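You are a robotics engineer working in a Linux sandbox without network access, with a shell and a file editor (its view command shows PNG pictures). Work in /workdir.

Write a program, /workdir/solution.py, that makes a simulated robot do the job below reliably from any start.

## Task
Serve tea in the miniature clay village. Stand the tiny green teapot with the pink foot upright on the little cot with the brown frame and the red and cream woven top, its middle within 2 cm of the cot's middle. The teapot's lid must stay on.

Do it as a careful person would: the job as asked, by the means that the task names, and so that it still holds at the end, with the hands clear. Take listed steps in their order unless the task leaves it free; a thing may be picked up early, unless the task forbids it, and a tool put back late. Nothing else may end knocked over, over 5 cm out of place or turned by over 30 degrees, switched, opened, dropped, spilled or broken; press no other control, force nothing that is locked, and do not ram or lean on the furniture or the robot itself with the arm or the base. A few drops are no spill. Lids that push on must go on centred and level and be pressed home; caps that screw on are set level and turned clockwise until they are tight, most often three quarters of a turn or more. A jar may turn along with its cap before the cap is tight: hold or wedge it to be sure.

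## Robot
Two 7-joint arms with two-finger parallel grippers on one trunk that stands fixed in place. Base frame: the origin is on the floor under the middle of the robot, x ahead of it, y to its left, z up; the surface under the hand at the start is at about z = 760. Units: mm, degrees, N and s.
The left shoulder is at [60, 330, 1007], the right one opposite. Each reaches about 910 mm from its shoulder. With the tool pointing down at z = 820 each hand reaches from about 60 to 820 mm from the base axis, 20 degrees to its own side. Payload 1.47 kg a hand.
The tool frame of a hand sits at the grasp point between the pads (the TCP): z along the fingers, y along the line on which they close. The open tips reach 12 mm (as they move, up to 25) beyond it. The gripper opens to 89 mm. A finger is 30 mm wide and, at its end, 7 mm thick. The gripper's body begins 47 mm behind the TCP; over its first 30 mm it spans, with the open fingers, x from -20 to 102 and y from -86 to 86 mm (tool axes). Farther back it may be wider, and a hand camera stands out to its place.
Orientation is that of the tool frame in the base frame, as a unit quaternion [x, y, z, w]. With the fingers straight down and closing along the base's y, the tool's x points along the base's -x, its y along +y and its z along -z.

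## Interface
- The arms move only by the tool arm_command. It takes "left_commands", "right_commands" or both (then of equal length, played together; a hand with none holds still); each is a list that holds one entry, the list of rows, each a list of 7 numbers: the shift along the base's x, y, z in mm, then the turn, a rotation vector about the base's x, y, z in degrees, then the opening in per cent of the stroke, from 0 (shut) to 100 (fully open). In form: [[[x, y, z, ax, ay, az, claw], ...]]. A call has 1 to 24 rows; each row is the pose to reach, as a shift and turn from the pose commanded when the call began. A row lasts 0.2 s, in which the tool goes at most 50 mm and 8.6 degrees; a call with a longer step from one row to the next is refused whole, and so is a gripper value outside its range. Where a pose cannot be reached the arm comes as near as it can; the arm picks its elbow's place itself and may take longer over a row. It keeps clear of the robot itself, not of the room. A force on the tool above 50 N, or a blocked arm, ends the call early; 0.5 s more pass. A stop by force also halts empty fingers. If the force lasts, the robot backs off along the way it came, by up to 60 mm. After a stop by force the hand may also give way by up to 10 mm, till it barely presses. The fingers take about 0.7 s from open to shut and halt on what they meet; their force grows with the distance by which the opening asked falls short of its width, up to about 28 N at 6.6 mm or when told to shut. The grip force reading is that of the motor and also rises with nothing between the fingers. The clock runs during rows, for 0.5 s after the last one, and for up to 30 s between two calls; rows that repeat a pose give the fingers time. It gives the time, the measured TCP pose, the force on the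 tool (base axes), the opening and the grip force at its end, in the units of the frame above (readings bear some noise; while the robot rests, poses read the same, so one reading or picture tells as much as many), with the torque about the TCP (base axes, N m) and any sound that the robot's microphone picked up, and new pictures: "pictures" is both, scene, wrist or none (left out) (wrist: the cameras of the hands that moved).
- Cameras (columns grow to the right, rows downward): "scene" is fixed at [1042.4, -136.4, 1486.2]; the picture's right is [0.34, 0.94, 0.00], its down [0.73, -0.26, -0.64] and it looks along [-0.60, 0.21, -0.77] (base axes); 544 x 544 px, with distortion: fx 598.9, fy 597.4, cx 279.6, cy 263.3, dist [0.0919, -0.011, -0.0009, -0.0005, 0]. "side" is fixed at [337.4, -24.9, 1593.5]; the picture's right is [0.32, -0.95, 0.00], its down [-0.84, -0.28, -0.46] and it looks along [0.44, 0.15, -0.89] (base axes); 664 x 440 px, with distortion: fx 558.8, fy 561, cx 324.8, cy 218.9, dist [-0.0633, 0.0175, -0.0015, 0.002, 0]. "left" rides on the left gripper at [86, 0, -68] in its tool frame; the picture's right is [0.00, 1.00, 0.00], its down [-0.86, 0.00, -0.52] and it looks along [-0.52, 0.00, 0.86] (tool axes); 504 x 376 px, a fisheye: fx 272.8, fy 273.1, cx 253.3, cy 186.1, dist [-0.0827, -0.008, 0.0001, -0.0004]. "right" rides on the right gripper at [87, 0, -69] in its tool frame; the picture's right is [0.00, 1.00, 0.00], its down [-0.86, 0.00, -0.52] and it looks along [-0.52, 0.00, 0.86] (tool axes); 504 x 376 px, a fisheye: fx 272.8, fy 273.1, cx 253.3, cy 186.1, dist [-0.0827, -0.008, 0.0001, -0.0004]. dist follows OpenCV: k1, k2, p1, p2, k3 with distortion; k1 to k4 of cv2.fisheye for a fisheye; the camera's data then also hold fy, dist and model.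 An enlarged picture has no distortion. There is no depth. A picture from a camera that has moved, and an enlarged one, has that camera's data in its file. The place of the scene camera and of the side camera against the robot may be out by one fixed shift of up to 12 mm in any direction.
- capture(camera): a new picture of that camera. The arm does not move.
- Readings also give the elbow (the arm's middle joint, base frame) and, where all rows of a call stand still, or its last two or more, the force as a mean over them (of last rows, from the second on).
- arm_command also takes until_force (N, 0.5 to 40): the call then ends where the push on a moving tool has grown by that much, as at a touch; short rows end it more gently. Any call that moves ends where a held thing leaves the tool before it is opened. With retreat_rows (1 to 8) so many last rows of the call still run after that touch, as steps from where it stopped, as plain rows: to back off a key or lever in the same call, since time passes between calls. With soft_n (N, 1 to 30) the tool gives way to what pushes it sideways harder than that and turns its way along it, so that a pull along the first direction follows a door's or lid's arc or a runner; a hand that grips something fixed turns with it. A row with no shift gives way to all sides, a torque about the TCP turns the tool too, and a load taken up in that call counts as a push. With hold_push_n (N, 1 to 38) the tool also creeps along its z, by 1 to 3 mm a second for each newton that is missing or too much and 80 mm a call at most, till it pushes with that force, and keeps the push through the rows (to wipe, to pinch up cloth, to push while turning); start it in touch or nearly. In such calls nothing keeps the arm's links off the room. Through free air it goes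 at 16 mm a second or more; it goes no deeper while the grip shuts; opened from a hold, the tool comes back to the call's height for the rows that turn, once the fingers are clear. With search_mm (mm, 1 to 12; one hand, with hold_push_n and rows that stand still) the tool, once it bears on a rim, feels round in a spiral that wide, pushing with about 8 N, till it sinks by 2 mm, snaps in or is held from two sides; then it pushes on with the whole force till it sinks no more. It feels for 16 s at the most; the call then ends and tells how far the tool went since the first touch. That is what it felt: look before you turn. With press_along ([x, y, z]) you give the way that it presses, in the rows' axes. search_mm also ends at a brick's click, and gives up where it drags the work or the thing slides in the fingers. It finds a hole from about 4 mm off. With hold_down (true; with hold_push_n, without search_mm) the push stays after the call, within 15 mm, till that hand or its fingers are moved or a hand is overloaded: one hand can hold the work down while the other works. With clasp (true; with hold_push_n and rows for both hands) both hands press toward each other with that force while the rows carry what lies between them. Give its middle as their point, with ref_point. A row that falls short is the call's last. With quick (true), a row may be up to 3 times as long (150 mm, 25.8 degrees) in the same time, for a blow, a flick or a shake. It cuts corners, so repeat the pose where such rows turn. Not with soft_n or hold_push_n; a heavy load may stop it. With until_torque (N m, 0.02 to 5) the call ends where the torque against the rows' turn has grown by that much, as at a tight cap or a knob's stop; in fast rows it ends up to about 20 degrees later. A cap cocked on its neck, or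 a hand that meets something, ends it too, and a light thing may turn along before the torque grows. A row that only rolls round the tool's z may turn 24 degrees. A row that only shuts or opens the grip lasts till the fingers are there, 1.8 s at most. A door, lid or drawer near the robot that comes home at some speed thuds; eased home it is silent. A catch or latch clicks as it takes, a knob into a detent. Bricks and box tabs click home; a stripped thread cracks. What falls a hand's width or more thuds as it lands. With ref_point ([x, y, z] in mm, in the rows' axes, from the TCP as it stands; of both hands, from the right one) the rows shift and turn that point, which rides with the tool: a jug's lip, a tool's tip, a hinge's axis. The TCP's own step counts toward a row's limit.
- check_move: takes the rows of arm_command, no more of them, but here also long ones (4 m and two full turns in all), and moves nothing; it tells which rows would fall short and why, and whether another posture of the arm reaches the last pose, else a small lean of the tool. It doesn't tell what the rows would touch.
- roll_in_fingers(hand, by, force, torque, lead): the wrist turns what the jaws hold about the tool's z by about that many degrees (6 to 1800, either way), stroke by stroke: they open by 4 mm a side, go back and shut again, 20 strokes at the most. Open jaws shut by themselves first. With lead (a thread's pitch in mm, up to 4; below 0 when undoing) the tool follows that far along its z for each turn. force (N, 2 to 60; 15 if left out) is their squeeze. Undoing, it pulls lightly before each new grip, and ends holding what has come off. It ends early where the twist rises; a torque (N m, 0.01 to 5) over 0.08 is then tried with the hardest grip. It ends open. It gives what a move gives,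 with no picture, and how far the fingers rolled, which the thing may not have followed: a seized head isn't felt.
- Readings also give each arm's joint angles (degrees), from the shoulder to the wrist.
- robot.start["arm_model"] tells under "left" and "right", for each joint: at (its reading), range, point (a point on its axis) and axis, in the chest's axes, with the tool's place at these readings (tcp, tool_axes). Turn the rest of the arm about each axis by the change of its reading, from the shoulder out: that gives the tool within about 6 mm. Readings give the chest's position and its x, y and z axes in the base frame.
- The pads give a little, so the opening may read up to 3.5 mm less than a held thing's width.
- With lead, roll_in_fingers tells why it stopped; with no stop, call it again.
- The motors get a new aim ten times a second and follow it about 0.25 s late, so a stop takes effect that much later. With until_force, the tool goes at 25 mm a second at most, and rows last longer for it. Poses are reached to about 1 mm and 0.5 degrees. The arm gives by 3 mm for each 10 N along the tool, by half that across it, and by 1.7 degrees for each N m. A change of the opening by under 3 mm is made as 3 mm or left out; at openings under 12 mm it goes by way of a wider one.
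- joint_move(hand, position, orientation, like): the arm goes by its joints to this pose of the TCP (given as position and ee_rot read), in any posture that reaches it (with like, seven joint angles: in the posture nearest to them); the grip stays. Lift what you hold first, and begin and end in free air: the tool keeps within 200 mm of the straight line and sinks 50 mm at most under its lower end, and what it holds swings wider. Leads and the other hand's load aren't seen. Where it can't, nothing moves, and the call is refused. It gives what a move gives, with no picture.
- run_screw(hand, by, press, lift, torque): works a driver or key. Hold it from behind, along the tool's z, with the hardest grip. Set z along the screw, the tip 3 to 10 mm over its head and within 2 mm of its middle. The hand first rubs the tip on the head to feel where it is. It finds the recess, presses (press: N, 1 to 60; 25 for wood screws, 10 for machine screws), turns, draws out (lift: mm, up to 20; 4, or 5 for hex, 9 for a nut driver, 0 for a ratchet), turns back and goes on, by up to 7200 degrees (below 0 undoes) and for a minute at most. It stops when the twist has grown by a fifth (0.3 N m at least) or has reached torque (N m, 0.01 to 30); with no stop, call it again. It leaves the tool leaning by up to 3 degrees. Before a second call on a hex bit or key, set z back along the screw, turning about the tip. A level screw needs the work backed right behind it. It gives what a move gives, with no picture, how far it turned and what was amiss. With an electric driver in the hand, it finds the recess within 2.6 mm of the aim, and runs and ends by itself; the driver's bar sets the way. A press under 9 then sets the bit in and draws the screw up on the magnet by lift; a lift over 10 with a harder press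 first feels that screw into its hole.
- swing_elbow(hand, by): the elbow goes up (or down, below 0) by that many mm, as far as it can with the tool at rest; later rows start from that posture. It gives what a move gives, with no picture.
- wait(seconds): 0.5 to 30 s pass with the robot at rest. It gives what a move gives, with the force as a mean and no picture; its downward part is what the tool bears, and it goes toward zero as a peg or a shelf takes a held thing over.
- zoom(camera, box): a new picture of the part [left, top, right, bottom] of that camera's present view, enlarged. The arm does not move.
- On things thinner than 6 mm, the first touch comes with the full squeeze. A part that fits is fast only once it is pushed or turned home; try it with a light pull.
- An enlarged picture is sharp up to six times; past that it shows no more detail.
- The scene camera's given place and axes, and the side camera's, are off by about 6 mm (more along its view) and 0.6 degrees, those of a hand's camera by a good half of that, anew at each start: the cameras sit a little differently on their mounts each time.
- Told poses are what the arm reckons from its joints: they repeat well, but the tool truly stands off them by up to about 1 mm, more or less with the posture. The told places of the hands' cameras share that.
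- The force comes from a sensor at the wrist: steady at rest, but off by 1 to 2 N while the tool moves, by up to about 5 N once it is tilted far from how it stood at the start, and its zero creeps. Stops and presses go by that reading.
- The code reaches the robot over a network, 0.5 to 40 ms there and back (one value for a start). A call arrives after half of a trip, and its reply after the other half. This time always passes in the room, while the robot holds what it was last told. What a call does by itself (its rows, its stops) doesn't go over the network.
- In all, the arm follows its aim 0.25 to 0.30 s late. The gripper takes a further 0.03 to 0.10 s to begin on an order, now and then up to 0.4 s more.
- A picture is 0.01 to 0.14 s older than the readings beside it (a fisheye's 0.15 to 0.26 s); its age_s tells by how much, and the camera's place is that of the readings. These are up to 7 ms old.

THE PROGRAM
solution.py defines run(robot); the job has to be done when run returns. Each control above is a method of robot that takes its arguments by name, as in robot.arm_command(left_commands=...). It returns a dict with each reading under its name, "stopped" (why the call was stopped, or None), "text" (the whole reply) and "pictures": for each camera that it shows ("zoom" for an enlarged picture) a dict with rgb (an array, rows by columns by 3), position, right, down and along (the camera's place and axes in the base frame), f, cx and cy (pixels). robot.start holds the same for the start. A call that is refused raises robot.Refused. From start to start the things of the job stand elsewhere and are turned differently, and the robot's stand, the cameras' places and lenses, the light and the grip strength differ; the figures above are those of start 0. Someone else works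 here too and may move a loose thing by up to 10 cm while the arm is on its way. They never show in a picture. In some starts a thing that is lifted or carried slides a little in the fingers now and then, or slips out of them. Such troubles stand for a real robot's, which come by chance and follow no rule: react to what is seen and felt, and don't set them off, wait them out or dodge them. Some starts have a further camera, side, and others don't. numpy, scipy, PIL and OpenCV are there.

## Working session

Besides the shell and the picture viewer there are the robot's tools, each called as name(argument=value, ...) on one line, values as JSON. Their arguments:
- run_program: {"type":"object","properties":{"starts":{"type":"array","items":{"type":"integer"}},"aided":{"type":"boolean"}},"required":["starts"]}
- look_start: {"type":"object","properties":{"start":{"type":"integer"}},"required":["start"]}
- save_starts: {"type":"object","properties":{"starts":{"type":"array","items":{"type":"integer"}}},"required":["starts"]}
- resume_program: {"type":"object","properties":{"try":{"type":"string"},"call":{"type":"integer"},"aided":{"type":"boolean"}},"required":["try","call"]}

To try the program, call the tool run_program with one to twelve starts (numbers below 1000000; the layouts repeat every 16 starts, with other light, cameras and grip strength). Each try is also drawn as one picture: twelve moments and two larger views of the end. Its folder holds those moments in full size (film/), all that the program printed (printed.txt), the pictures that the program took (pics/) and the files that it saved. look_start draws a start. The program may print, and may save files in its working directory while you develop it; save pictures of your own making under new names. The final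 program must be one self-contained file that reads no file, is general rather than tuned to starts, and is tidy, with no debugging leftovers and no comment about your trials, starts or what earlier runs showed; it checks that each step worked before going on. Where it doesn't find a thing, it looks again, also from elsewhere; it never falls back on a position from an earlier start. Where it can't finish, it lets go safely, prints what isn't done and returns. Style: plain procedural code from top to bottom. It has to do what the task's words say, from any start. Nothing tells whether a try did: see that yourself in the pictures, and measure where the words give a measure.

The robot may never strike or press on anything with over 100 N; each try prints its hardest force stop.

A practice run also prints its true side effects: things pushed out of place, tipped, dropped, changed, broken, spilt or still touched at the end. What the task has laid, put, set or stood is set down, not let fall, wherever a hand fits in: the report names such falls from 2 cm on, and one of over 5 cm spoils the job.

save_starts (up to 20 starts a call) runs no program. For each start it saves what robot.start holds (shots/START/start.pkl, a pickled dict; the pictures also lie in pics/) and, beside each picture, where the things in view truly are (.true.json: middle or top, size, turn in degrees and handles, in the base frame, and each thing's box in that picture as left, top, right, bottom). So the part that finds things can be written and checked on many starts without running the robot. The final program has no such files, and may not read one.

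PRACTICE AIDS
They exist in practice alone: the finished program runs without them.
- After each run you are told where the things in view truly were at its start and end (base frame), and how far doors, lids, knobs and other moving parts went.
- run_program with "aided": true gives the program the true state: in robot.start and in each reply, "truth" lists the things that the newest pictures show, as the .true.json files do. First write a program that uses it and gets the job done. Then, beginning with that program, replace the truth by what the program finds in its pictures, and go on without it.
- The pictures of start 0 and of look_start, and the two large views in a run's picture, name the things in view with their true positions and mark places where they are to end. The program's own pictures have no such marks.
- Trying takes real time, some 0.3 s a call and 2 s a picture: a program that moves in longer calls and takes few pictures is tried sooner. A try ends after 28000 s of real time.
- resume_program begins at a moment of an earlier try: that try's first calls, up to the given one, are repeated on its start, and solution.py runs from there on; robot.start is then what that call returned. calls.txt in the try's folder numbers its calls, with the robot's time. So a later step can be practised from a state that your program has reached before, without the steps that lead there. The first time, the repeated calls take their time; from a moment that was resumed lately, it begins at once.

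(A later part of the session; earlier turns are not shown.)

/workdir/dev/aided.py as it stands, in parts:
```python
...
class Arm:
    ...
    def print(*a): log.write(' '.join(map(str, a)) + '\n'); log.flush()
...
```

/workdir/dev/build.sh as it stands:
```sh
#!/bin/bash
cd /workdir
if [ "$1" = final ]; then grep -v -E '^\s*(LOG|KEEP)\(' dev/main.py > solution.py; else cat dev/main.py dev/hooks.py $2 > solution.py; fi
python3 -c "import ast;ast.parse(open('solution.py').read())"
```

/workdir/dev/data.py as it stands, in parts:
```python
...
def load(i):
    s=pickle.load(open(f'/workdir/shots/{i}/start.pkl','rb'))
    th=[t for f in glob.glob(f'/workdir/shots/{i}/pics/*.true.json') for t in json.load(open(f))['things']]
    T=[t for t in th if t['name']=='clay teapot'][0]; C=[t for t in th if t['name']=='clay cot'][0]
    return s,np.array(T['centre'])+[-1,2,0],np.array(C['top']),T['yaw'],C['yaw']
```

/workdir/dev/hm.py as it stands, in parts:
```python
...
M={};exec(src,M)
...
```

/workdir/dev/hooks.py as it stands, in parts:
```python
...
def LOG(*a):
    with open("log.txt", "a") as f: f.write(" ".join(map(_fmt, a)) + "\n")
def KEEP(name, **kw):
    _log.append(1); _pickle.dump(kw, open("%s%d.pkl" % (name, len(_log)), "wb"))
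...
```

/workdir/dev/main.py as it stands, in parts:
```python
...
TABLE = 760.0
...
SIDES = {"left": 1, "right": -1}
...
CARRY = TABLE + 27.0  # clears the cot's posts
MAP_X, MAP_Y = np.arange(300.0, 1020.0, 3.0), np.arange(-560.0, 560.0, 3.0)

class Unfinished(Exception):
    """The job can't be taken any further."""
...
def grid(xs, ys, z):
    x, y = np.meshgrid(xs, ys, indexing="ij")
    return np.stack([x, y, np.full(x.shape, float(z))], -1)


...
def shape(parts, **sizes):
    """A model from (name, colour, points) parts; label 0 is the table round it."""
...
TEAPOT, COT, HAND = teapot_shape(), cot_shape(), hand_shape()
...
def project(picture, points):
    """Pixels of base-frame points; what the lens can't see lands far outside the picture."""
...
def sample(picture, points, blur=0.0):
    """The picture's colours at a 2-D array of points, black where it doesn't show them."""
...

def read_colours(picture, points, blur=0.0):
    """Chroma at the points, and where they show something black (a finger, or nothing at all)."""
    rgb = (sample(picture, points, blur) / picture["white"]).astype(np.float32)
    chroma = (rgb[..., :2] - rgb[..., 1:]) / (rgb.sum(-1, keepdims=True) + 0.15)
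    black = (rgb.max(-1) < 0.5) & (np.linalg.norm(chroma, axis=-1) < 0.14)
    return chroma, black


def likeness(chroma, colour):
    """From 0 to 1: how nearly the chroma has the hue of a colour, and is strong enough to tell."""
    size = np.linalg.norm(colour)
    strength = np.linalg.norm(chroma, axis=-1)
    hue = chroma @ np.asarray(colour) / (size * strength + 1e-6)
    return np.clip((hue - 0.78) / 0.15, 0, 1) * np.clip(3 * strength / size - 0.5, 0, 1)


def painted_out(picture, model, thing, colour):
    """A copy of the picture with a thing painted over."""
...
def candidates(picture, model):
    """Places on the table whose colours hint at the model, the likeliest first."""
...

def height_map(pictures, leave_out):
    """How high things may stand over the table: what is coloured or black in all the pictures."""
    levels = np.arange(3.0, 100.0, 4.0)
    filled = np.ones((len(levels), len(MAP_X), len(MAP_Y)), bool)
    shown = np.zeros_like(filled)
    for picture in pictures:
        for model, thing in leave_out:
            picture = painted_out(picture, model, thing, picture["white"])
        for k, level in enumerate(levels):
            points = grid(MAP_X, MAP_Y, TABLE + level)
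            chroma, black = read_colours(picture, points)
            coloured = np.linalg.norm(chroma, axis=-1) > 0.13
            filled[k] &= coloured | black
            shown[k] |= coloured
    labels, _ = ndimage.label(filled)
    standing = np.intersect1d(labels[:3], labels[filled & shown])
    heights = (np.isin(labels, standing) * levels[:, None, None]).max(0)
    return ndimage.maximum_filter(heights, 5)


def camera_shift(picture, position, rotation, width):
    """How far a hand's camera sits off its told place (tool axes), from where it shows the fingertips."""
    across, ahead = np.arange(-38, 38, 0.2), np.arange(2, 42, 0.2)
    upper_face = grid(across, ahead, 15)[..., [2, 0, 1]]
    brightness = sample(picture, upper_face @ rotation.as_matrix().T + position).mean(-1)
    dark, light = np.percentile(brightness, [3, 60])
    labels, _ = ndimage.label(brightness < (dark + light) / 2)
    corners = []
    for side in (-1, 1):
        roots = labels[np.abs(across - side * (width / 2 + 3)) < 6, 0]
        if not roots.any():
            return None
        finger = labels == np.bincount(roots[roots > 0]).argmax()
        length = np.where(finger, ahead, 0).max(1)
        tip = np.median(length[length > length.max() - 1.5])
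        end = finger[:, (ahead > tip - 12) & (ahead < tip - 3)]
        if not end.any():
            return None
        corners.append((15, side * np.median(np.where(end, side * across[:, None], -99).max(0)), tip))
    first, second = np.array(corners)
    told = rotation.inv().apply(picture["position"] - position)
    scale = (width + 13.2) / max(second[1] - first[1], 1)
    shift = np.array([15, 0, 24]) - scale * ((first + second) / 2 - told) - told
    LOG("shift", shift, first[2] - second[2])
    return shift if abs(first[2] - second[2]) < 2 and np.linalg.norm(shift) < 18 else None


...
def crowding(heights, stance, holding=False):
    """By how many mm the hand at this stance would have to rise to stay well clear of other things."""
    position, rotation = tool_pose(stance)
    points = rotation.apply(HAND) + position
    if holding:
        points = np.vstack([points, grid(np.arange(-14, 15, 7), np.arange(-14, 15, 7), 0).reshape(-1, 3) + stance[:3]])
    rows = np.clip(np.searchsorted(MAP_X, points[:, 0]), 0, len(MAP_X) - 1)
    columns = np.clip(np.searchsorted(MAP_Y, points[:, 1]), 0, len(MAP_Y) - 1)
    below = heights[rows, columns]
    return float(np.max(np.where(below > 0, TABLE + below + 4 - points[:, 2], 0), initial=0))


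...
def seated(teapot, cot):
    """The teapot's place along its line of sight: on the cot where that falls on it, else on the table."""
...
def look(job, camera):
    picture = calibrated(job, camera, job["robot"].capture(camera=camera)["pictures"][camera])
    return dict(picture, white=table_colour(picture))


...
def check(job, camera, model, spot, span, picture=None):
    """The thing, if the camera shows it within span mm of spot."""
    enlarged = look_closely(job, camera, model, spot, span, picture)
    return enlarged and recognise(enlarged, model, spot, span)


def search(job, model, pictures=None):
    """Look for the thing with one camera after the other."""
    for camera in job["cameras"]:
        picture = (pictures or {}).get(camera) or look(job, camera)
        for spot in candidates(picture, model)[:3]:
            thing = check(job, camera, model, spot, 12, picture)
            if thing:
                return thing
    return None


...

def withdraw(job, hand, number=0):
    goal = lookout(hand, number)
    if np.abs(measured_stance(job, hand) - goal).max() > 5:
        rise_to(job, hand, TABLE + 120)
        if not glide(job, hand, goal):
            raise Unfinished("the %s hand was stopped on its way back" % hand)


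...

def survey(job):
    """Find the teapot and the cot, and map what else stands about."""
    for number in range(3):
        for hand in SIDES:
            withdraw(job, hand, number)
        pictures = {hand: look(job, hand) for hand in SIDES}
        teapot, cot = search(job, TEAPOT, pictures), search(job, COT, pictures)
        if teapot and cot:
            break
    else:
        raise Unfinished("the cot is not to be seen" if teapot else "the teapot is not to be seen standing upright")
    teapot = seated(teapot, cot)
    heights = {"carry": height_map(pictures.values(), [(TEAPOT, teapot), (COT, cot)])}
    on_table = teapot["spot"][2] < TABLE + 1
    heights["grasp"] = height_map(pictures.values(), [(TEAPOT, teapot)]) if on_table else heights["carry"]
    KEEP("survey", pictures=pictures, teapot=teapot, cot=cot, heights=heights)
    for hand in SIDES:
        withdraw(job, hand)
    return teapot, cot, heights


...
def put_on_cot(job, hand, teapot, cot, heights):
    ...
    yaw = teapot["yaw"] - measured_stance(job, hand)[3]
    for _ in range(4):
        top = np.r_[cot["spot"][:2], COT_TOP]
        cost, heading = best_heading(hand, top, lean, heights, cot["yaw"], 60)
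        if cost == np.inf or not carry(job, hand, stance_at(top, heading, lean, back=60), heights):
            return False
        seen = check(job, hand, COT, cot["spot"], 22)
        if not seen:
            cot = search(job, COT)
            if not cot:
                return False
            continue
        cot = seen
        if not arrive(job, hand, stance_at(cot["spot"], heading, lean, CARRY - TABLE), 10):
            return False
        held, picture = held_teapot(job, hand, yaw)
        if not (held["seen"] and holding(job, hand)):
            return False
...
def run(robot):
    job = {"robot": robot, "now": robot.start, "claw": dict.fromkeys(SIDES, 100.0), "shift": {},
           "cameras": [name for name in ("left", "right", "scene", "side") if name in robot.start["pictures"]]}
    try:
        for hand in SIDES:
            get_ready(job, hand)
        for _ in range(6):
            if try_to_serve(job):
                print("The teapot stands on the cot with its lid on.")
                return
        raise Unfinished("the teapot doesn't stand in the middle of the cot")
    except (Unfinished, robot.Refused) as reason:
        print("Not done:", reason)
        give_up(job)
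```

run_program(starts=[10,7,9])

```text
start 10: the program ran to its end; ended at 34 s after 27 calls; force stops 0; side effects: none; picture: runs/012_start10/film.png
truly, at the start (base frame, mm): clay teapot middle [854.0, -68.0, 771.0], turned -86.0 degrees; clay cot top [730.0, 143.0, 775.0], turned -90.0 degrees; clay charpai cot middle [730.0, 143.0, 770.0], turned -90.0 degrees
truly, at the end (base frame, mm): clay teapot middle [854.0, -68.0, 771.0], turned -86.0 degrees; clay cot top [730.0, 143.0, 775.0], turned -90.0 degrees; clay charpai cot middle [730.0, 143.0, 770.0], turned -90.0 degrees; clay teacup with pressed-on saucer middle [812.0, -304.0, 769.0], turned -78.0 degrees; orange clay figurine middle [812.0, -183.0, 779.0], turned -90.0 degrees; clay teacup with pressed-on saucer middle [815.0, -336.0, 769.0], turned -128.0 degrees; small wooden tray middle [815.0, -335.0, 764.0], turned -90.0 degrees; clay teacup with pressed-on saucer middle [812.0, -368.0, 770.0], turned -70.0 degrees; clay ox middle [839.0, -177.0, 787.0], turned -90.0 degrees; clay plate middle [807.0, -468.0, 769.0], turned -90.0 degrees; clay watermelon middle [884.0, -198.0, 804.0], turned -90.0 degrees; clay watermelon half middle [883.0, -176.0, 800.0], turned -90.0 degrees; white work tile middle [875.0, 260.0, 763.0], turned -90.0 degrees; pea of soft clay middle [879.0, 334.0, 772.0]

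start 7: the program ran to its end; ended at 32 s after 27 calls; force stops 0; side effects: none; picture: runs/012_start7/film.png
truly, at the start (base frame, mm): clay teapot middle [804.0, -18.0, 771.0], turned -86.0 degrees; clay cot top [492.0, 50.0, 775.0], turned -90.0 degrees; clay charpai cot middle [492.0, 50.0, 770.0], turned -90.0 degrees; orange clay figurine middle [762.0, -133.0, 779.0], turned -90.0 degrees
truly, at the end (base frame, mm): clay teapot middle [804.0, -18.0, 771.0], turned -86.0 degrees; clay cot top [492.0, 50.0, 775.0], turned -90.0 degrees; clay charpai cot middle [492.0, 50.0, 770.0], turned -90.0 degrees; clay teacup with pressed-on saucer middle [762.0, -254.0, 769.0], turned -78.0 degrees; clay teacup with pressed-on saucer middle [762.0, -318.0, 770.0], turned -70.0 degrees; clay teacup with pressed-on saucer middle [765.0, -286.0, 769.0], turned -128.0 degrees; small wooden tray middle [765.0, -285.0, 764.0], turned -90.0 degrees; orange clay figurine middle [762.0, -133.0, 779.0], turned -90.0 degrees; clay plate middle [757.0, -418.0, 769.0], turned -90.0 degrees; clay ox middle [789.0, -127.0, 787.0], turned -90.0 degrees; clay plate middle [757.0, -452.0, 769.0], turned -90.0 degrees; clay cooking stove middle [793.0, -412.0, 774.0], turned -82.0 degrees; white work tile middle [825.0, 310.0, 763.0], turned -90.0 degrees; clay watermelon middle [834.0, -148.0, 804.0], turned -90.0 degrees; clay flatbread middle [759.0, -490.0, 769.0], turned -90.0 degrees; clay griddle middle [797.0, -460.0, 770.0], turned -110.0 degrees
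truly, parts that move: clay house door turns from 0 (shut) to 100 (open) degrees: 38 at the start, 38 to 38 on the way, 38 at the end

start 9: the program ran to its end; ended at 32 s after 27 calls; force stops 0; side effects: none; picture: runs/012_start9/film.png
truly, at the start (base frame, mm): clay teapot middle [754.0, -18.0, 771.0], turned -86.0 degrees; clay cot top [630.0, -115.0, 775.0], turned -90.0 degrees; clay charpai cot middle [630.0, -115.0, 770.0], turned -90.0 degrees; orange clay figurine middle [712.0, -133.0, 779.0], turned -90.0 degrees; clay teacup with pressed-on saucer middle [712.0, -254.0, 769.0], turned -78.0 degrees; pea of soft clay middle [792.0, 236.0, 772.0]; clay teapot lid middle [753.0, -16.0, 786.0], turned -86.0 degrees; clay teacup with pressed-on saucer middle [715.0, -286.0, 769.0], turned -128.0 degrees; small wooden tray middle [715.0, -285.0, 764.0], turned -90.0 degrees; white work tile middle [775.0, 310.0, 763.0], turned -90.0 degrees; clay teacup with pressed-on saucer middle [712.0, -318.0, 770.0], turned -70.0 degrees; clay ox middle [739.0, -127.0, 787.0], turned -90.0 degrees
truly, at the end (base frame, mm): clay teapot middle [754.0, -18.0, 771.0], turned -86.0 degrees; clay cot top [630.0, -115.0, 775.0], turned -90.0 degrees; clay charpai cot middle [630.0, -115.0, 770.0], turned -90.0 degrees; clay teacup with pressed-on saucer middle [712.0, -254.0, 769.0], turned -78.0 degrees; clay teacup with pressed-on saucer middle [715.0, -286.0, 769.0], turned -128.0 degrees; clay teacup with pressed-on saucer middle [712.0, -318.0, 770.0], turned -70.0 degrees; small wooden tray middle [715.0, -285.0, 764.0], turned -90.0 degrees; orange clay figurine middle [712.0, -133.0, 779.0], turned -90.0 degrees; clay plate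 middle [707.0, -418.0, 769.0], turned -90.0 degrees; clay ox middle [739.0, -127.0, 787.0], turned -90.0 degrees; clay plate middle [707.0, -452.0, 769.0], turned -90.0 degrees; clay cooking stove middle [743.0, -412.0, 774.0], turned -82.0 degrees; clay watermelon middle [784.0, -148.0, 804.0], turned -90.0 degrees; white work tile middle [775.0, 310.0, 763.0], turned -90.0 degrees; clay watermelon half middle [780.0, -136.0, 800.0], turned -90.0 degrees; pea of soft clay middle [792.0, 236.0, 772.0]
```

```bash
cd /workdir && grep -E 'shift|arm_command' runs/012_start10/log.txt | cut -c1-100; cat > dev/hv.py <<'E'
import sys,pickle,numpy as np,cv2
sys.path.insert(0,'dev')
from hm import M
T={10:((854,-66),(730,143)),7:((804,-16),(492,50)),9:((754,-16),(630,-115))}
rows=[]
for st in (10,7,9):
    v=pickle.load(open(f'runs/012_start{st}/views1.pkl','rb'))['views']
    tp={'spot':np.r_[T[st][0],760.],'yaw':-86}; ct={'spot':np.r_[T[st][1],760.],'yaw':-90}
    row=[]
    for sub in ('A','AB','AD','ABC'):
        h=M['height_map']([p for (n,_),p in v.items() if n in sub],[(M['TEAPOT'],tp),(M['COT'],ct)])
        im=cv2.applyColorMap(np.clip(h*2.5,0,255).astype(np.uint8),cv2.COLORMAP_JET); im[h==0]=255
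        for t,c in((tp,(0,160,0)),(ct,(0,0,0))):
            cv2.circle(im,(int((t['spot'][1]+560)/3),int((t['spot'][0]-300)/3)),4,c,1)
        im=np.ascontiguousarray(im[::-1,::-1]); cv2.putText(im,sub,(170,230),0,.5,(0,0,0)); im[:,:2]=0; im[:2]=0
        row.append(im)
    rows.append(np.hstack(row))
    if st==10:
        pics=np.vstack([np.hstack([cv2.resize(v[n,h]['rgb'][...,::-1],(374,279),interpolation=cv2.INTER_AREA) for n in 'ABCD']) for h in ('left','right')])
cv2.imwrite('hm.png',np.vstack([pics]+rows))
E
python3 dev/hv.py
```

```text
#2 arm_command left 3.70 [489.8,259.6,974.6,-35.0,52.2] w 37.70 F [0.1, 0.0, 0.0]  
shift [0.1,-0.4,6.6] 0.40
#5 arm_command right 8.00 [489.8,-260.1,974.8,35.0,52.2] w 36.60 F [0.2, -0.9, -0.3]  
shift [-1.7,-0.9,3.9] 0.90
#7 arm_command left 9.60 [560.4,230.3,985.3,-35.1,65.8] w 37.70 F [-0.2, 0.3, 0.1]  
#8 arm_command right 11.10 [560.3,-230.0,984.7,35.3,65.6] w 36.60 F [0.0, -1.4, -0.5]  
shift [0.4,-0.1,6.5] 0.40
shift [-2.0,-1.0,3.9] 0.80
#11 arm_command left 13.40 [719.9,269.9,950.1,-59.3,60.0] w 37.70 F [-0.3, -0.1, 0.0]  
#12 arm_command right 15.60 [720.4,-269.6,950.3,59.5,60.3] w 36.60 F [0.2, -1.9, -0.5]  
shift [21.3,6.8,-34.5] -25.40
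shift [-1.7,-1.1,3.9] 0.60
#15 arm_command left 19.70 [559.5,149.8,920.0,-15.8,68.3] w 37.70 F [0.0, 0.1, -0.2]  
#16 arm_command right 23.30 [559.5,-150.1,920.4,15.4,67.8] w 36.60 F [0.4, -1.2, -0.8]  
shift [-0.1,-0.5,6.3] 0.10
shift [-2.0,-1.2,3.6] 1.00
#19 arm_command left 25.80 [700.2,140.2,970.6,-34.9,44.6] w 37.70 F [0.2, 0.1, 0.2]  
#20 arm_command right 28.20 [700.0,-139.3,970.0,34.7,45.0] w 36.60 F [0.0, -1.2, -0.5]  
shift [-0.1,-0.3,6.9] 0.60
shift [-1.7,-1.1,3.8] 0.80
#23 arm_command left 30.90 [519.8,259.5,984.5,-35.5,62.2] w 37.70 F [-0.3, 0.2, 0.2]  
#24 arm_command right 33.40 [520.5,-260.4,984.8,36.0,61.9] w 36.60 F [0.5, -1.4, -0.6]  
shift [0.1,-0.2,6.4] 0.40
shift [-2.2,-0.9,4.3] 0.80
```

View /workdir/hm.png

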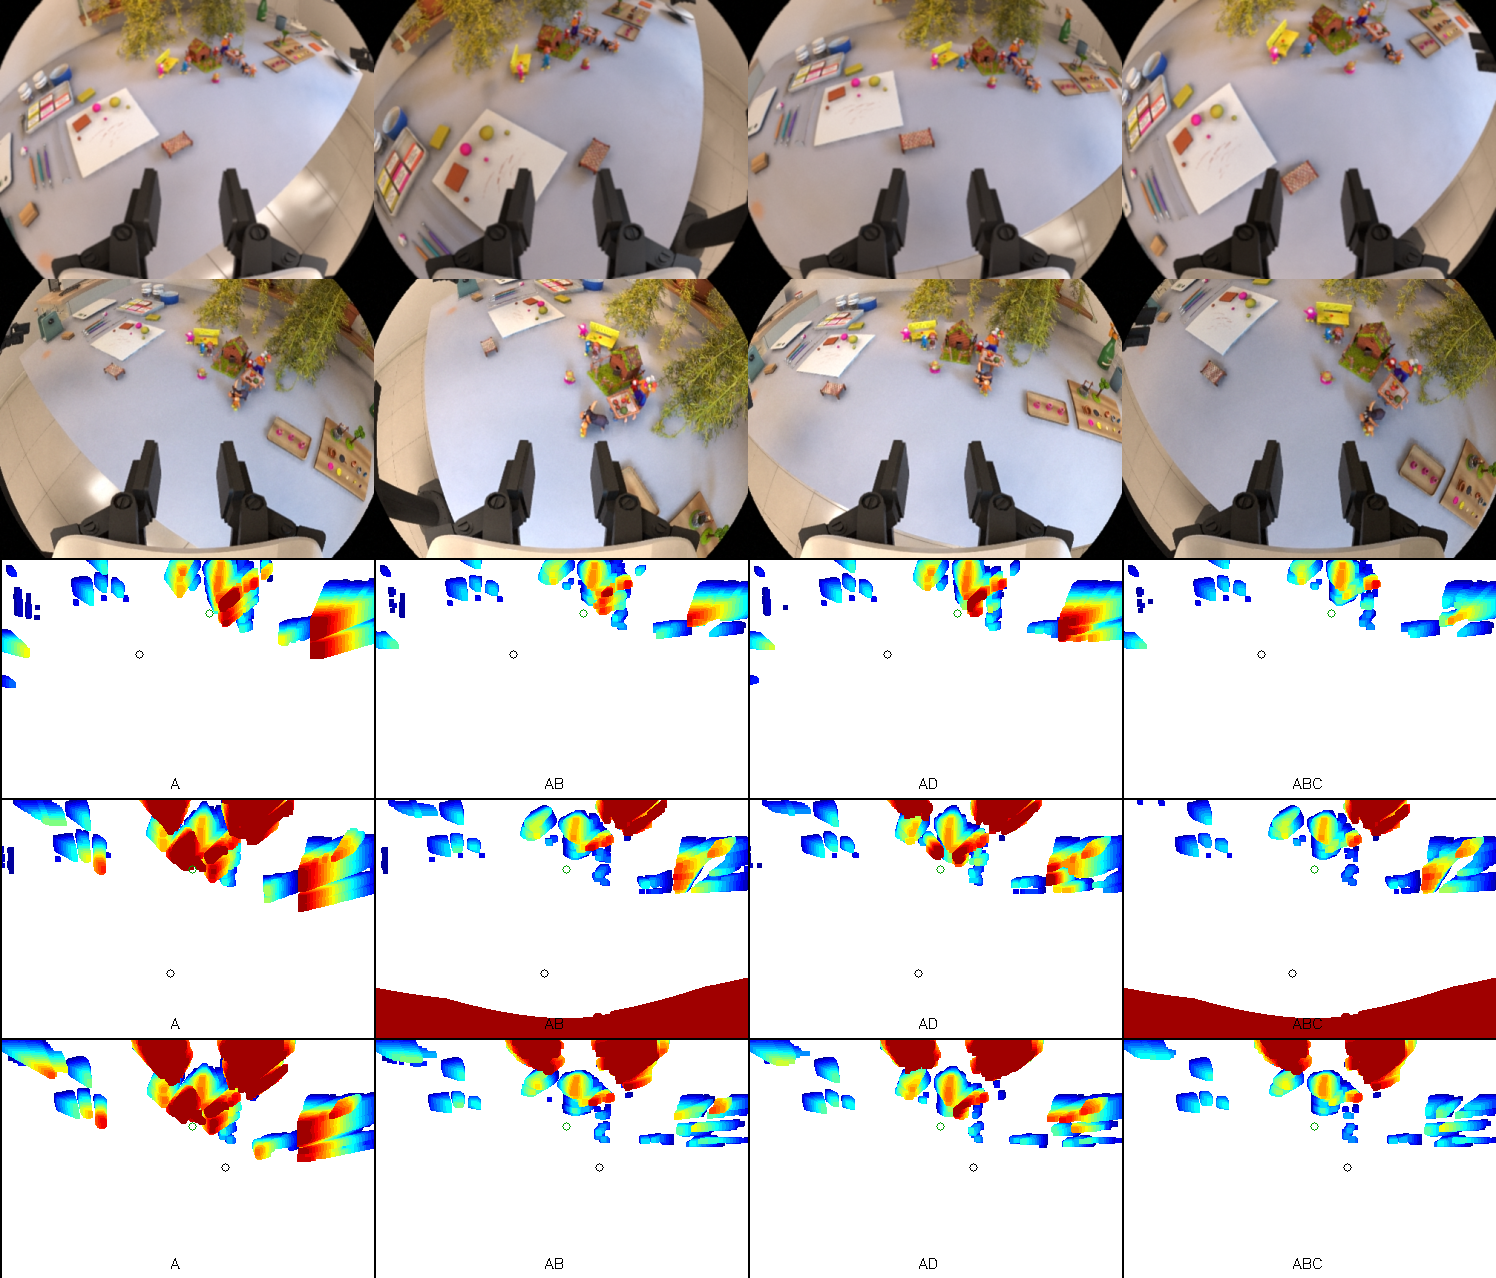

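```bash
cd /workdir && python3 - <<'E'
import re
s=open('dev/main.py').read()
a=s.index('def height_map('); b=s.index('def camera_shift(')
s=s[:a]+'''def height_map(pictures, leave_out):
    """How high things may stand over the table: what is coloured or dark in every picture that shows it."""
    levels = np.arange(3.0, 100.0, 4.0)
    points = np.stack([grid(MAP_X, MAP_Y, TABLE + level) for level in levels])
    views, bare = np.zeros((2, *points.shape[:3]), int)
    for picture in pictures:
        for model, thing in leave_out:
            picture = painted_out(picture, model, thing, picture["white"])
        above_fingers = picture["rgb"][:int(picture["cy"]) + 20]
        chroma, black = to_chroma(cv2.blur(above_fingers, (2, 2)) / picture["white"])
        filled = ndimage.binary_dilation(black | (np.linalg.norm(chroma, axis=-1) > 0.13))
        where = np.moveaxis(project(picture, points)[..., ::-1], -1, 0)
        shown = ndimage.map_coordinates(filled + 1, where, order=0)
        views += shown > 0
        bare += shown == 1
    return ndimage.maximum_filter((((views > 2) & (bare == 0)) * levels[:, None, None]).max(0), 3)


'''+s[b:]
a=s.index('def read_colours('); b=s.index('def likeness(')
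s=s[:a]+'''def to_chroma(rgb):
    """Chroma of white-balanced colours, and which of them are black (a finger, or nothing at all)."""
    chroma = (rgb[..., :2] - rgb[..., 1:]) / (rgb.sum(-1, keepdims=True) + 0.15)
    black = (rgb.max(-1) < 0.5) & (np.linalg.norm(chroma, axis=-1) < 0.14)
    return chroma.astype(np.float32), black


def read_colours(picture, points, blur=0.0):
    return to_chroma(sample(picture, points, blur) / picture["white"])


'''+s[b:]
s=s.replace("MAP_X, MAP_Y = np.arange(300.0, 1020.0, 3.0), np.arange(-560.0, 560.0, 3.0)","MAP_X, MAP_Y = np.arange(400.0, 1020.0, 3.0), np.arange(-480.0, 480.0, 3.0)")
open('dev/main.py','w').write(s)
E
cat > dev/hm.py <<'E'
import sys,pickle,numpy as np,cv2
src=open('/workdir/dev/main.py').read()+"\ndef LOG(*a):pass\ndef KEEP(*a,**k):pass\n"
M={};exec(src,M)
def draw(h,tp,ct,k=1,label=''):
    im=cv2.applyColorMap(np.clip(h*2.5,0,255).astype(np.uint8),cv2.COLORMAP_JET); im[h==0]=255
    im=cv2.resize(im,None,fx=k,fy=k,interpolation=cv2.INTER_NEAREST)
    for t,c in((tp,(0,160,0)),(ct,(0,0,0))):
        cv2.circle(im,(int(k*(t['spot'][1]-M['MAP_Y'][0])/3),int(k*(t['spot'][0]-M['MAP_X'][0])/3)),int(4*k),c,1)
    im=np.ascontiguousarray(im[::-1,::-1]); cv2.putText(im,label,(10,im.shape[0]-10),0,.5,(0,0,0)); im[:,:2]=0; im[:2]=0
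    return im
def sheet(ims,out,n=4):
    while len(ims)%n: ims.append(ims[0]*0)
    cv2.imwrite(out,np.vstack([np.hstack(ims[i:i+n]) for i in range(0,len(ims),n)]))
if __name__=='__main__':
    ims=[]
    for d in sys.argv[1:]:
        s=pickle.load(open(d,'rb')); ims.append(draw(s['heights']['carry'],s['teapot'],s['cot'],1,d.split('/')[-2]))
    sheet(ims,'hm.png')
E
cat > dev/hv.py <<'E'
import sys,pickle,time,numpy as np,cv2
sys.path.insert(0,'dev')
from hm import *
T={10:((854,-66),(730,143)),7:((804,-16),(492,50)),9:((754,-16),(630,-115))}
ims=[]
for st in (10,7,9):
    v=pickle.load(open(f'runs/012_start{st}/views1.pkl','rb'))['views']
    tp={'spot':np.r_[T[st][0],760.],'yaw':-86}; ct={'spot':np.r_[T[st][1],760.],'yaw':-90}
    for sub in ('ABC','EBC'):
        t=time.time()
        h=M['height_map']([p for (n,_),p in v.items() if n in sub],[(M['TEAPOT'],tp),(M['COT'],ct)])
        at=lambda dx,dy:h[np.searchsorted(M['MAP_X'],tp['spot'][0]+dx),np.searchsorted(M['MAP_Y'],tp['spot'][1]-2+dy)]
        print(st,sub,'%.1fs'%(time.time()-t),'ox',[at(d,-109) for d in range(-50,30,10)],'fig',at(-42,-115),'blue',at(81,52))
        ims.append(draw(h,tp,ct,2,sub))
sheet(ims,'hm.png',2)
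E
python3 dev/hv.py
```

```text
10 ABC 1.1s ox [np.float64(19.0), np.float64(35.0), np.float64(23.0), np.float64(31.0), np.float64(31.0), np.float64(23.0), np.float64(55.0), np.float64(51.0)] fig 35.0 blue 35.0
10 EBC 0.7s ox [np.float64(19.0), np.float64(35.0), np.float64(23.0), np.float64(31.0), np.float64(27.0), np.float64(23.0), np.float64(51.0), np.float64(51.0)] fig 35.0 blue 39.0
7 ABC 0.8s ox [np.float64(0.0), np.float64(31.0), np.float64(35.0), np.float64(27.0), np.float64(27.0), np.float64(23.0), np.float64(15.0), np.float64(51.0)] fig 31.0 blue 55.0
7 EBC 0.8s ox [np.float64(0.0), np.float64(27.0), np.float64(31.0), np.float64(27.0), np.float64(27.0), np.float64(23.0), np.float64(15.0), np.float64(51.0)] fig 27.0 blue 55.0
9 ABC 0.8s ox [np.float64(19.0), np.float64(31.0), np.float64(19.0), np.float64(31.0), np.float64(31.0), np.float64(27.0), np.float64(0.0), np.float64(51.0)] fig 31.0 blue 55.0
9 EBC 0.8s ox [np.float64(19.0), np.float64(31.0), np.float64(35.0), np.float64(31.0), np.float64(31.0), np.float64(27.0), np.float64(0.0), np.float64(55.0)] fig 31.0 blue 55.0
```

View /workdir/hm.png

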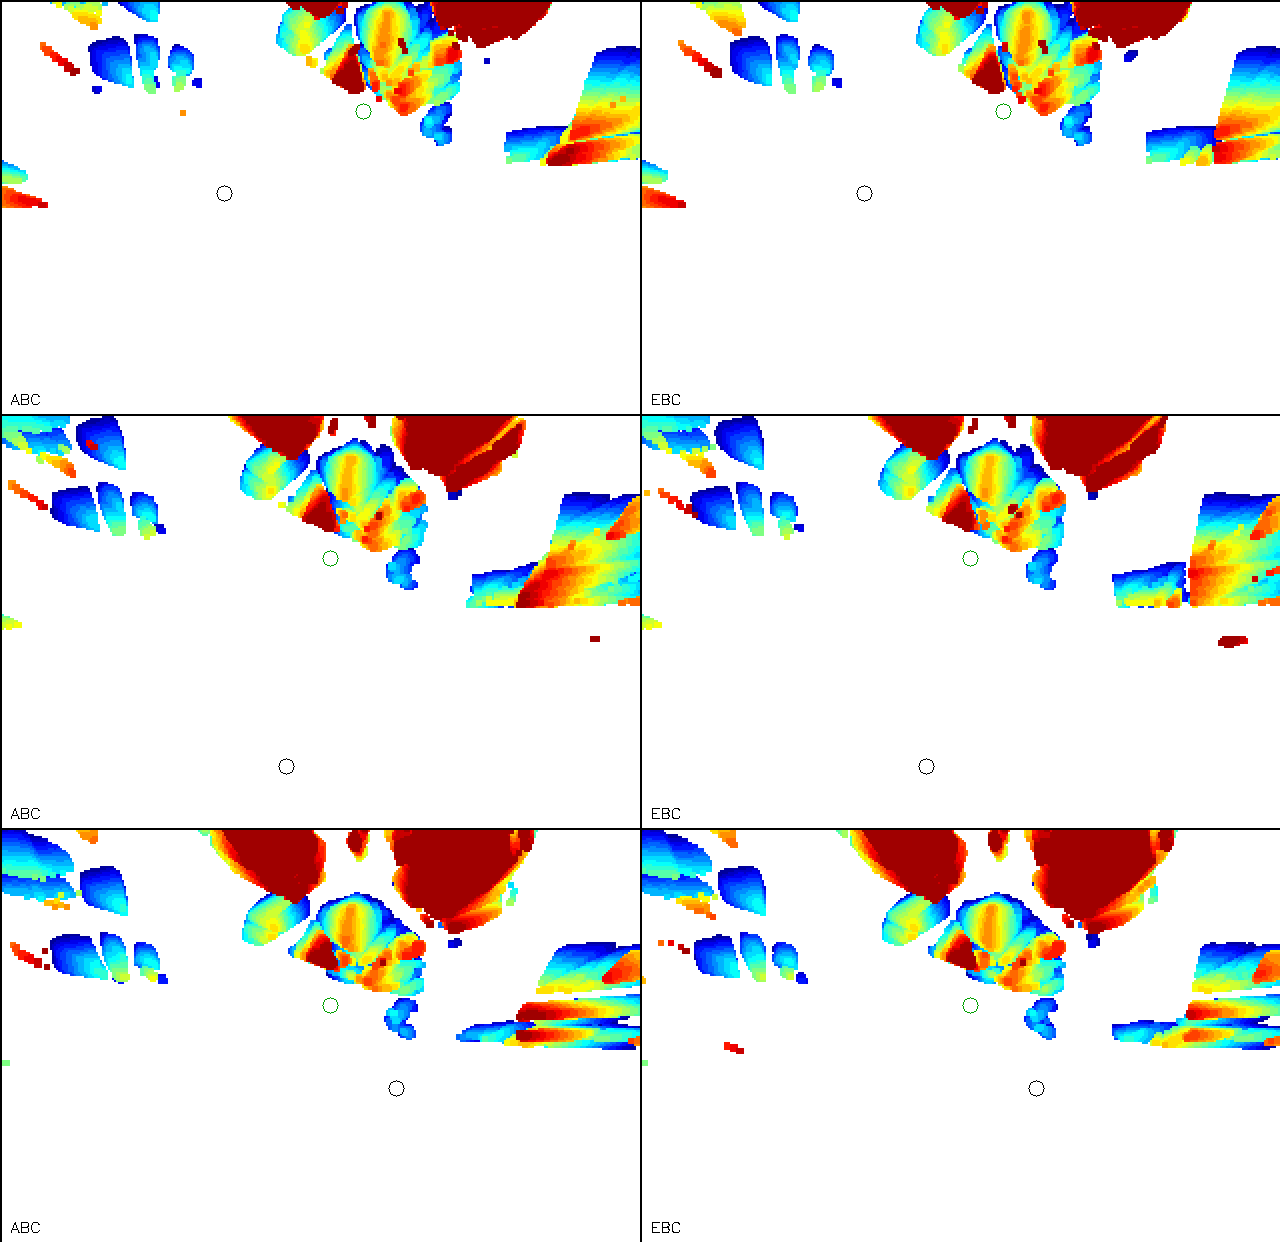

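```bash
cd /workdir && cat > dev/ox.py <<'E'
import sys,pickle,time,numpy as np,cv2
sys.path.insert(0,'dev')
from hm import *
v=pickle.load(open(f'runs/012_start7/views1.pkl','rb'))['views']
r1=[];r2=[]
for (n,h),p in v.items():
    if n not in 'ABC': continue
    c=M['project'](p,np.array([780.,-127,785])).astype(int)
    ch,bl=M['to_chroma'](cv2.blur(p['rgb'],(2,2))/p['white'])
    m=np.zeros_like(p['rgb']); m[bl]=(255,0,0); m[np.linalg.norm(ch,axis=-1)>0.13]=(0,255,0)
    def cr(im):
        o=cv2.resize(np.ascontiguousarray(im[c[1]-32:c[1]+32,c[0]-32:c[0]+32,::-1]),None,fx=4,fy=4,interpolation=cv2.INTER_NEAREST)
        for x in (762,775,789,805):
          for z in (760,800,814):
            q=(M['project'](p,np.array([x,-127,z],float))-c+32.5)*4
            cv2.circle(o,(int(q[0]),int(q[1])),2,(255,255,255),-1)
        return o
    r1.append(cr(p['rgb'])); r2.append(cr(m))
cv2.imwrite('hm.png',np.vstack([np.hstack(r1),np.hstack(r2)]))
E
python3 dev/ox.py; python3 - <<'E'
import json,glob
for f in glob.glob('/workdir/shots/7/pics/*scene*.true.json')+glob.glob('/workdir/shots/0/pics/*scene*.true.json'):
    d=json.load(open(f))
    for t in (d if isinstance(d,list) else d.get('things',d)):
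        if 'ox' in t['name'] or 'figur' in t['name']: print(t)
E
```

```text
{'name': 'orange clay figurine', 'centre': [762.0, -133.0, 779.0], 'size': [26.0, 15.0, 38.0], 'yaw': -90.0, 'tilt': 0, 'foot_top_z': [760.0, 798.0], 'box': [297, 502, 322, 529]}
{'name': 'orange clay figurine', 'centre': [762.0, -133.0, 779.0], 'size': [26.0, 15.0, 38.0], 'yaw': -90.0, 'tilt': 0, 'foot_top_z': [760.0, 798.0], 'box': [200, 463, 223, 483]}
{'name': 'clay ox', 'centre': [789.0, -127.0, 787.0], 'size': [42.0, 47.0, 54.0], 'yaw': -90.0, 'tilt': 0, 'foot_top_z': [760.0, 814.0], 'box': [205, 468, 239, 518]}
```

View /workdir/hm.png

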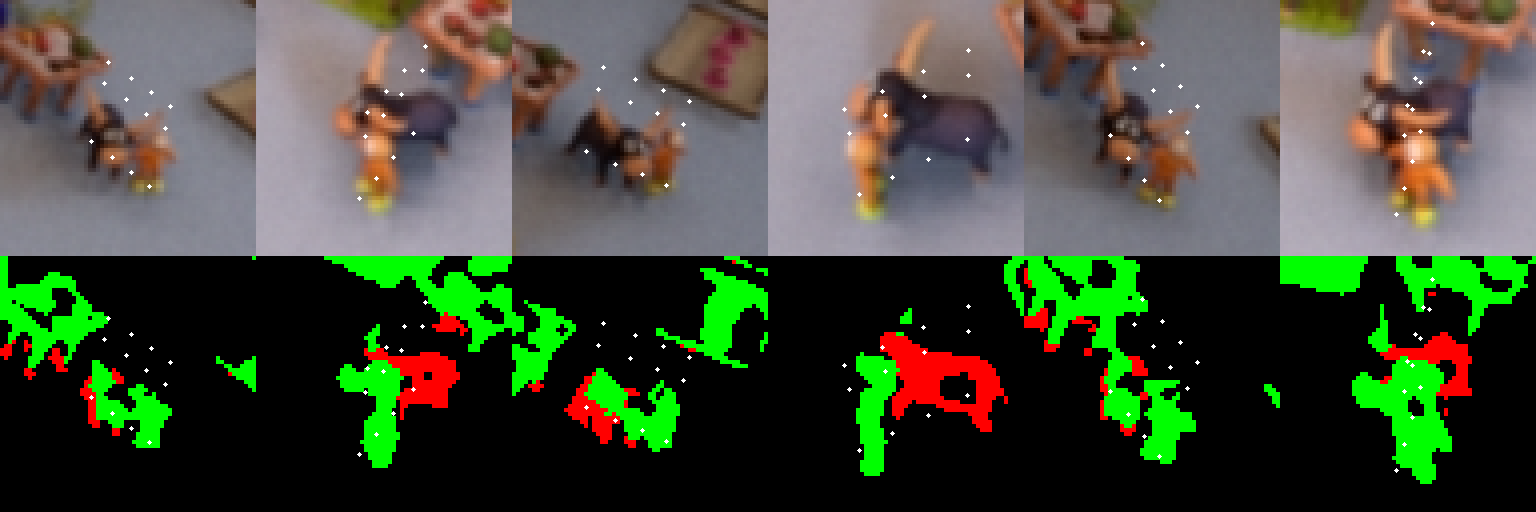

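```bash
cd /workdir && python3 - <<'E'
s=open('dev/main.py').read()
a=s.index('def height_map('); b=s.index('def camera_shift(')
s=s[:a]+'''def height_map(pictures, leave_out):
    """How high things may stand over the table: what is coloured or dark in every picture that shows it."""
    levels = np.arange(3.0, 100.0, 4.0)
    points = np.stack([grid(MAP_X, MAP_Y, TABLE + level) for level in levels])
    views, bare = np.zeros((2, *points.shape[:3]), int)
    for picture in pictures:
        for model, thing in leave_out:
            picture = painted_out(picture, model, thing, picture["white"])
        above_gripper = picture["rgb"][:int(1.6 * picture["cy"])]
        chroma, black = to_chroma(cv2.blur(above_gripper, (2, 2)) / picture["white"])
        filled = black | (np.linalg.norm(chroma, axis=-1) > 0.12)
        where = np.moveaxis(project(picture, points)[..., ::-1], -1, 0)
        shown = ndimage.map_coordinates(filled + 1, where, order=0)
        views += shown > 0
        bare += shown == 1
    solids, _ = ndimage.label((views > 3) & (bare == 0))
    standing = np.isin(solids, solids[:4]) & (solids > 0)
    return ndimage.maximum_filter((standing * levels[:, None, None]).max(0), 5)


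'''+s[b:]
open('dev/main.py','w').write(s)
E
sed -i "s/for sub in ('ABC','EBC')/for sub in ('ABC','ABCD')/; s/\[at(d,-109)/[int(at(d,-109))/" dev/hv.py; python3 dev/hv.py
```

```text
10 ABC 1.1s ox [27, 27, 23, 23, 23, 23, 51, 51] fig 27.0 blue 31.0
10 ABCD 1.3s ox [27, 27, 23, 23, 23, 23, 7, 0] fig 27.0 blue 31.0
7 ABC 0.9s ox [0, 23, 23, 27, 27, 23, 15, 47] fig 23.0 blue 55.0
7 ABCD 1.5s ox [0, 23, 23, 27, 27, 23, 15, 0] fig 23.0 blue 31.0
9 ABC 1.1s ox [27, 27, 23, 31, 31, 27, 39, 47] fig 27.0 blue 31.0
9 ABCD 1.0s ox [27, 27, 23, 31, 31, 27, 0, 0] fig 27.0 blue 31.0
```

View /workdir/hm.png

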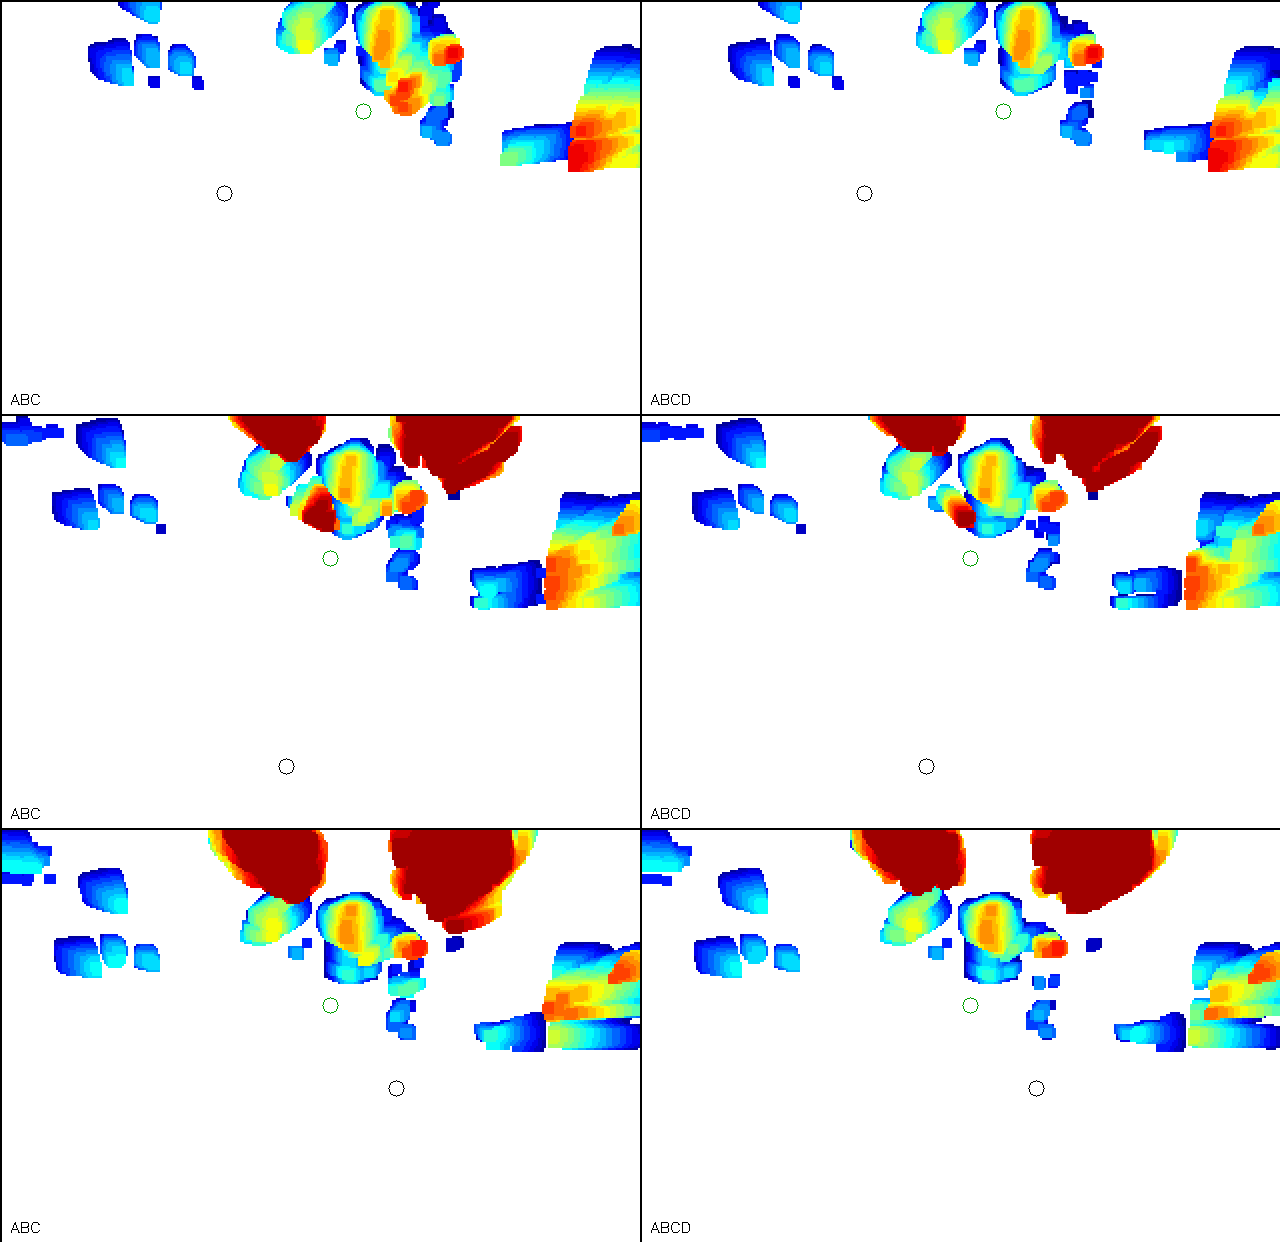

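```bash
cd /workdir && python3 - <<'E'
s=open('dev/main.py').read()
s=s.replace("TABLE + below + 4 - points[:, 2]","TABLE + below + 14 - points[:, 2]")
a=s.index('def search('); b=s.index('def withdraw(')
s=s[:a]+'''def search(job, model, cameras, pictures=None):
    """Look for the thing with one camera after the other."""
    for camera in cameras:
        picture = pictures[camera] if pictures else look(job, camera)
        for spot in candidates(picture, model)[:3]:
            thing = check(job, camera, model, spot, 12, picture)
            if thing:
                return thing
    return None


def lookout(hand, number=0):
    return np.array(LOOKOUTS[number], float) * [1, SIDES[hand], 1, SIDES[hand], 1]


'''+s[b:]
a=s.index('def survey('); b=s.index('    teapot = seated(teapot, cot)\n    heights')
s=s[:a]+'''def survey(job):
    """Find the teapot and the cot, and map what else stands about."""
    teapot, cot, pictures = None, None, []
    for number in range(len(LOOKOUTS)):
        for hand in SIDES:
            withdraw(job, hand, number)
        views = {hand: look(job, hand) for hand in SIDES}
        pictures += views.values()
        teapot = teapot or search(job, TEAPOT, SIDES, views)
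        cot = cot or search(job, COT, SIDES, views)
    for hand in SIDES:
        withdraw(job, hand)
    teapot = teapot or search(job, TEAPOT, job["fixed cameras"])
    cot = cot or search(job, COT, job["fixed cameras"])
    if not (teapot and cot):
        raise Unfinished("the cot is not to be seen" if teapot else "the teapot is not to be seen standing upright")
'''+s[b:]
s=s.replace("height_map(pictures.values(),","height_map(pictures,")
s=s.replace('''heights=heights)
    for hand in SIDES:
        withdraw(job, hand)
''','''heights=heights)
''')
s=s.replace('cot = search(job, COT)\n','cot = search(job, COT, [*SIDES, *job["fixed cameras"]])\n')
s=s.replace('"cameras": [name for name in ("left", "right", "scene", "side") if name in robot.start["pictures"]]}','"fixed cameras": [name for name in ("scene", "side") if name in robot.start["pictures"]]}')
s=s.replace('MAP_X, MAP_Y = np','LOOKOUTS = [(560, 230, 985, -35, 66), (560, 150, 920, -15, 68), (700, 140, 970, -35, 45), (720, 270, 950, -60, 60)]\nMAP_X, MAP_Y = np')
open('dev/main.py','w').write(s)
E
dev/build.sh dev
cat > dev/sum.sh <<'E'
#!/bin/bash
for d in $(ls -dv /workdir/runs/$1_start*); do echo -n "$(basename $d): "; grep -E '^(plan|carry|held|served)|False|REFUSED' $d/log.txt | tr '\n' ';'; echo; done
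E
chmod +x dev/sum.sh
```

```text
(no output)
```

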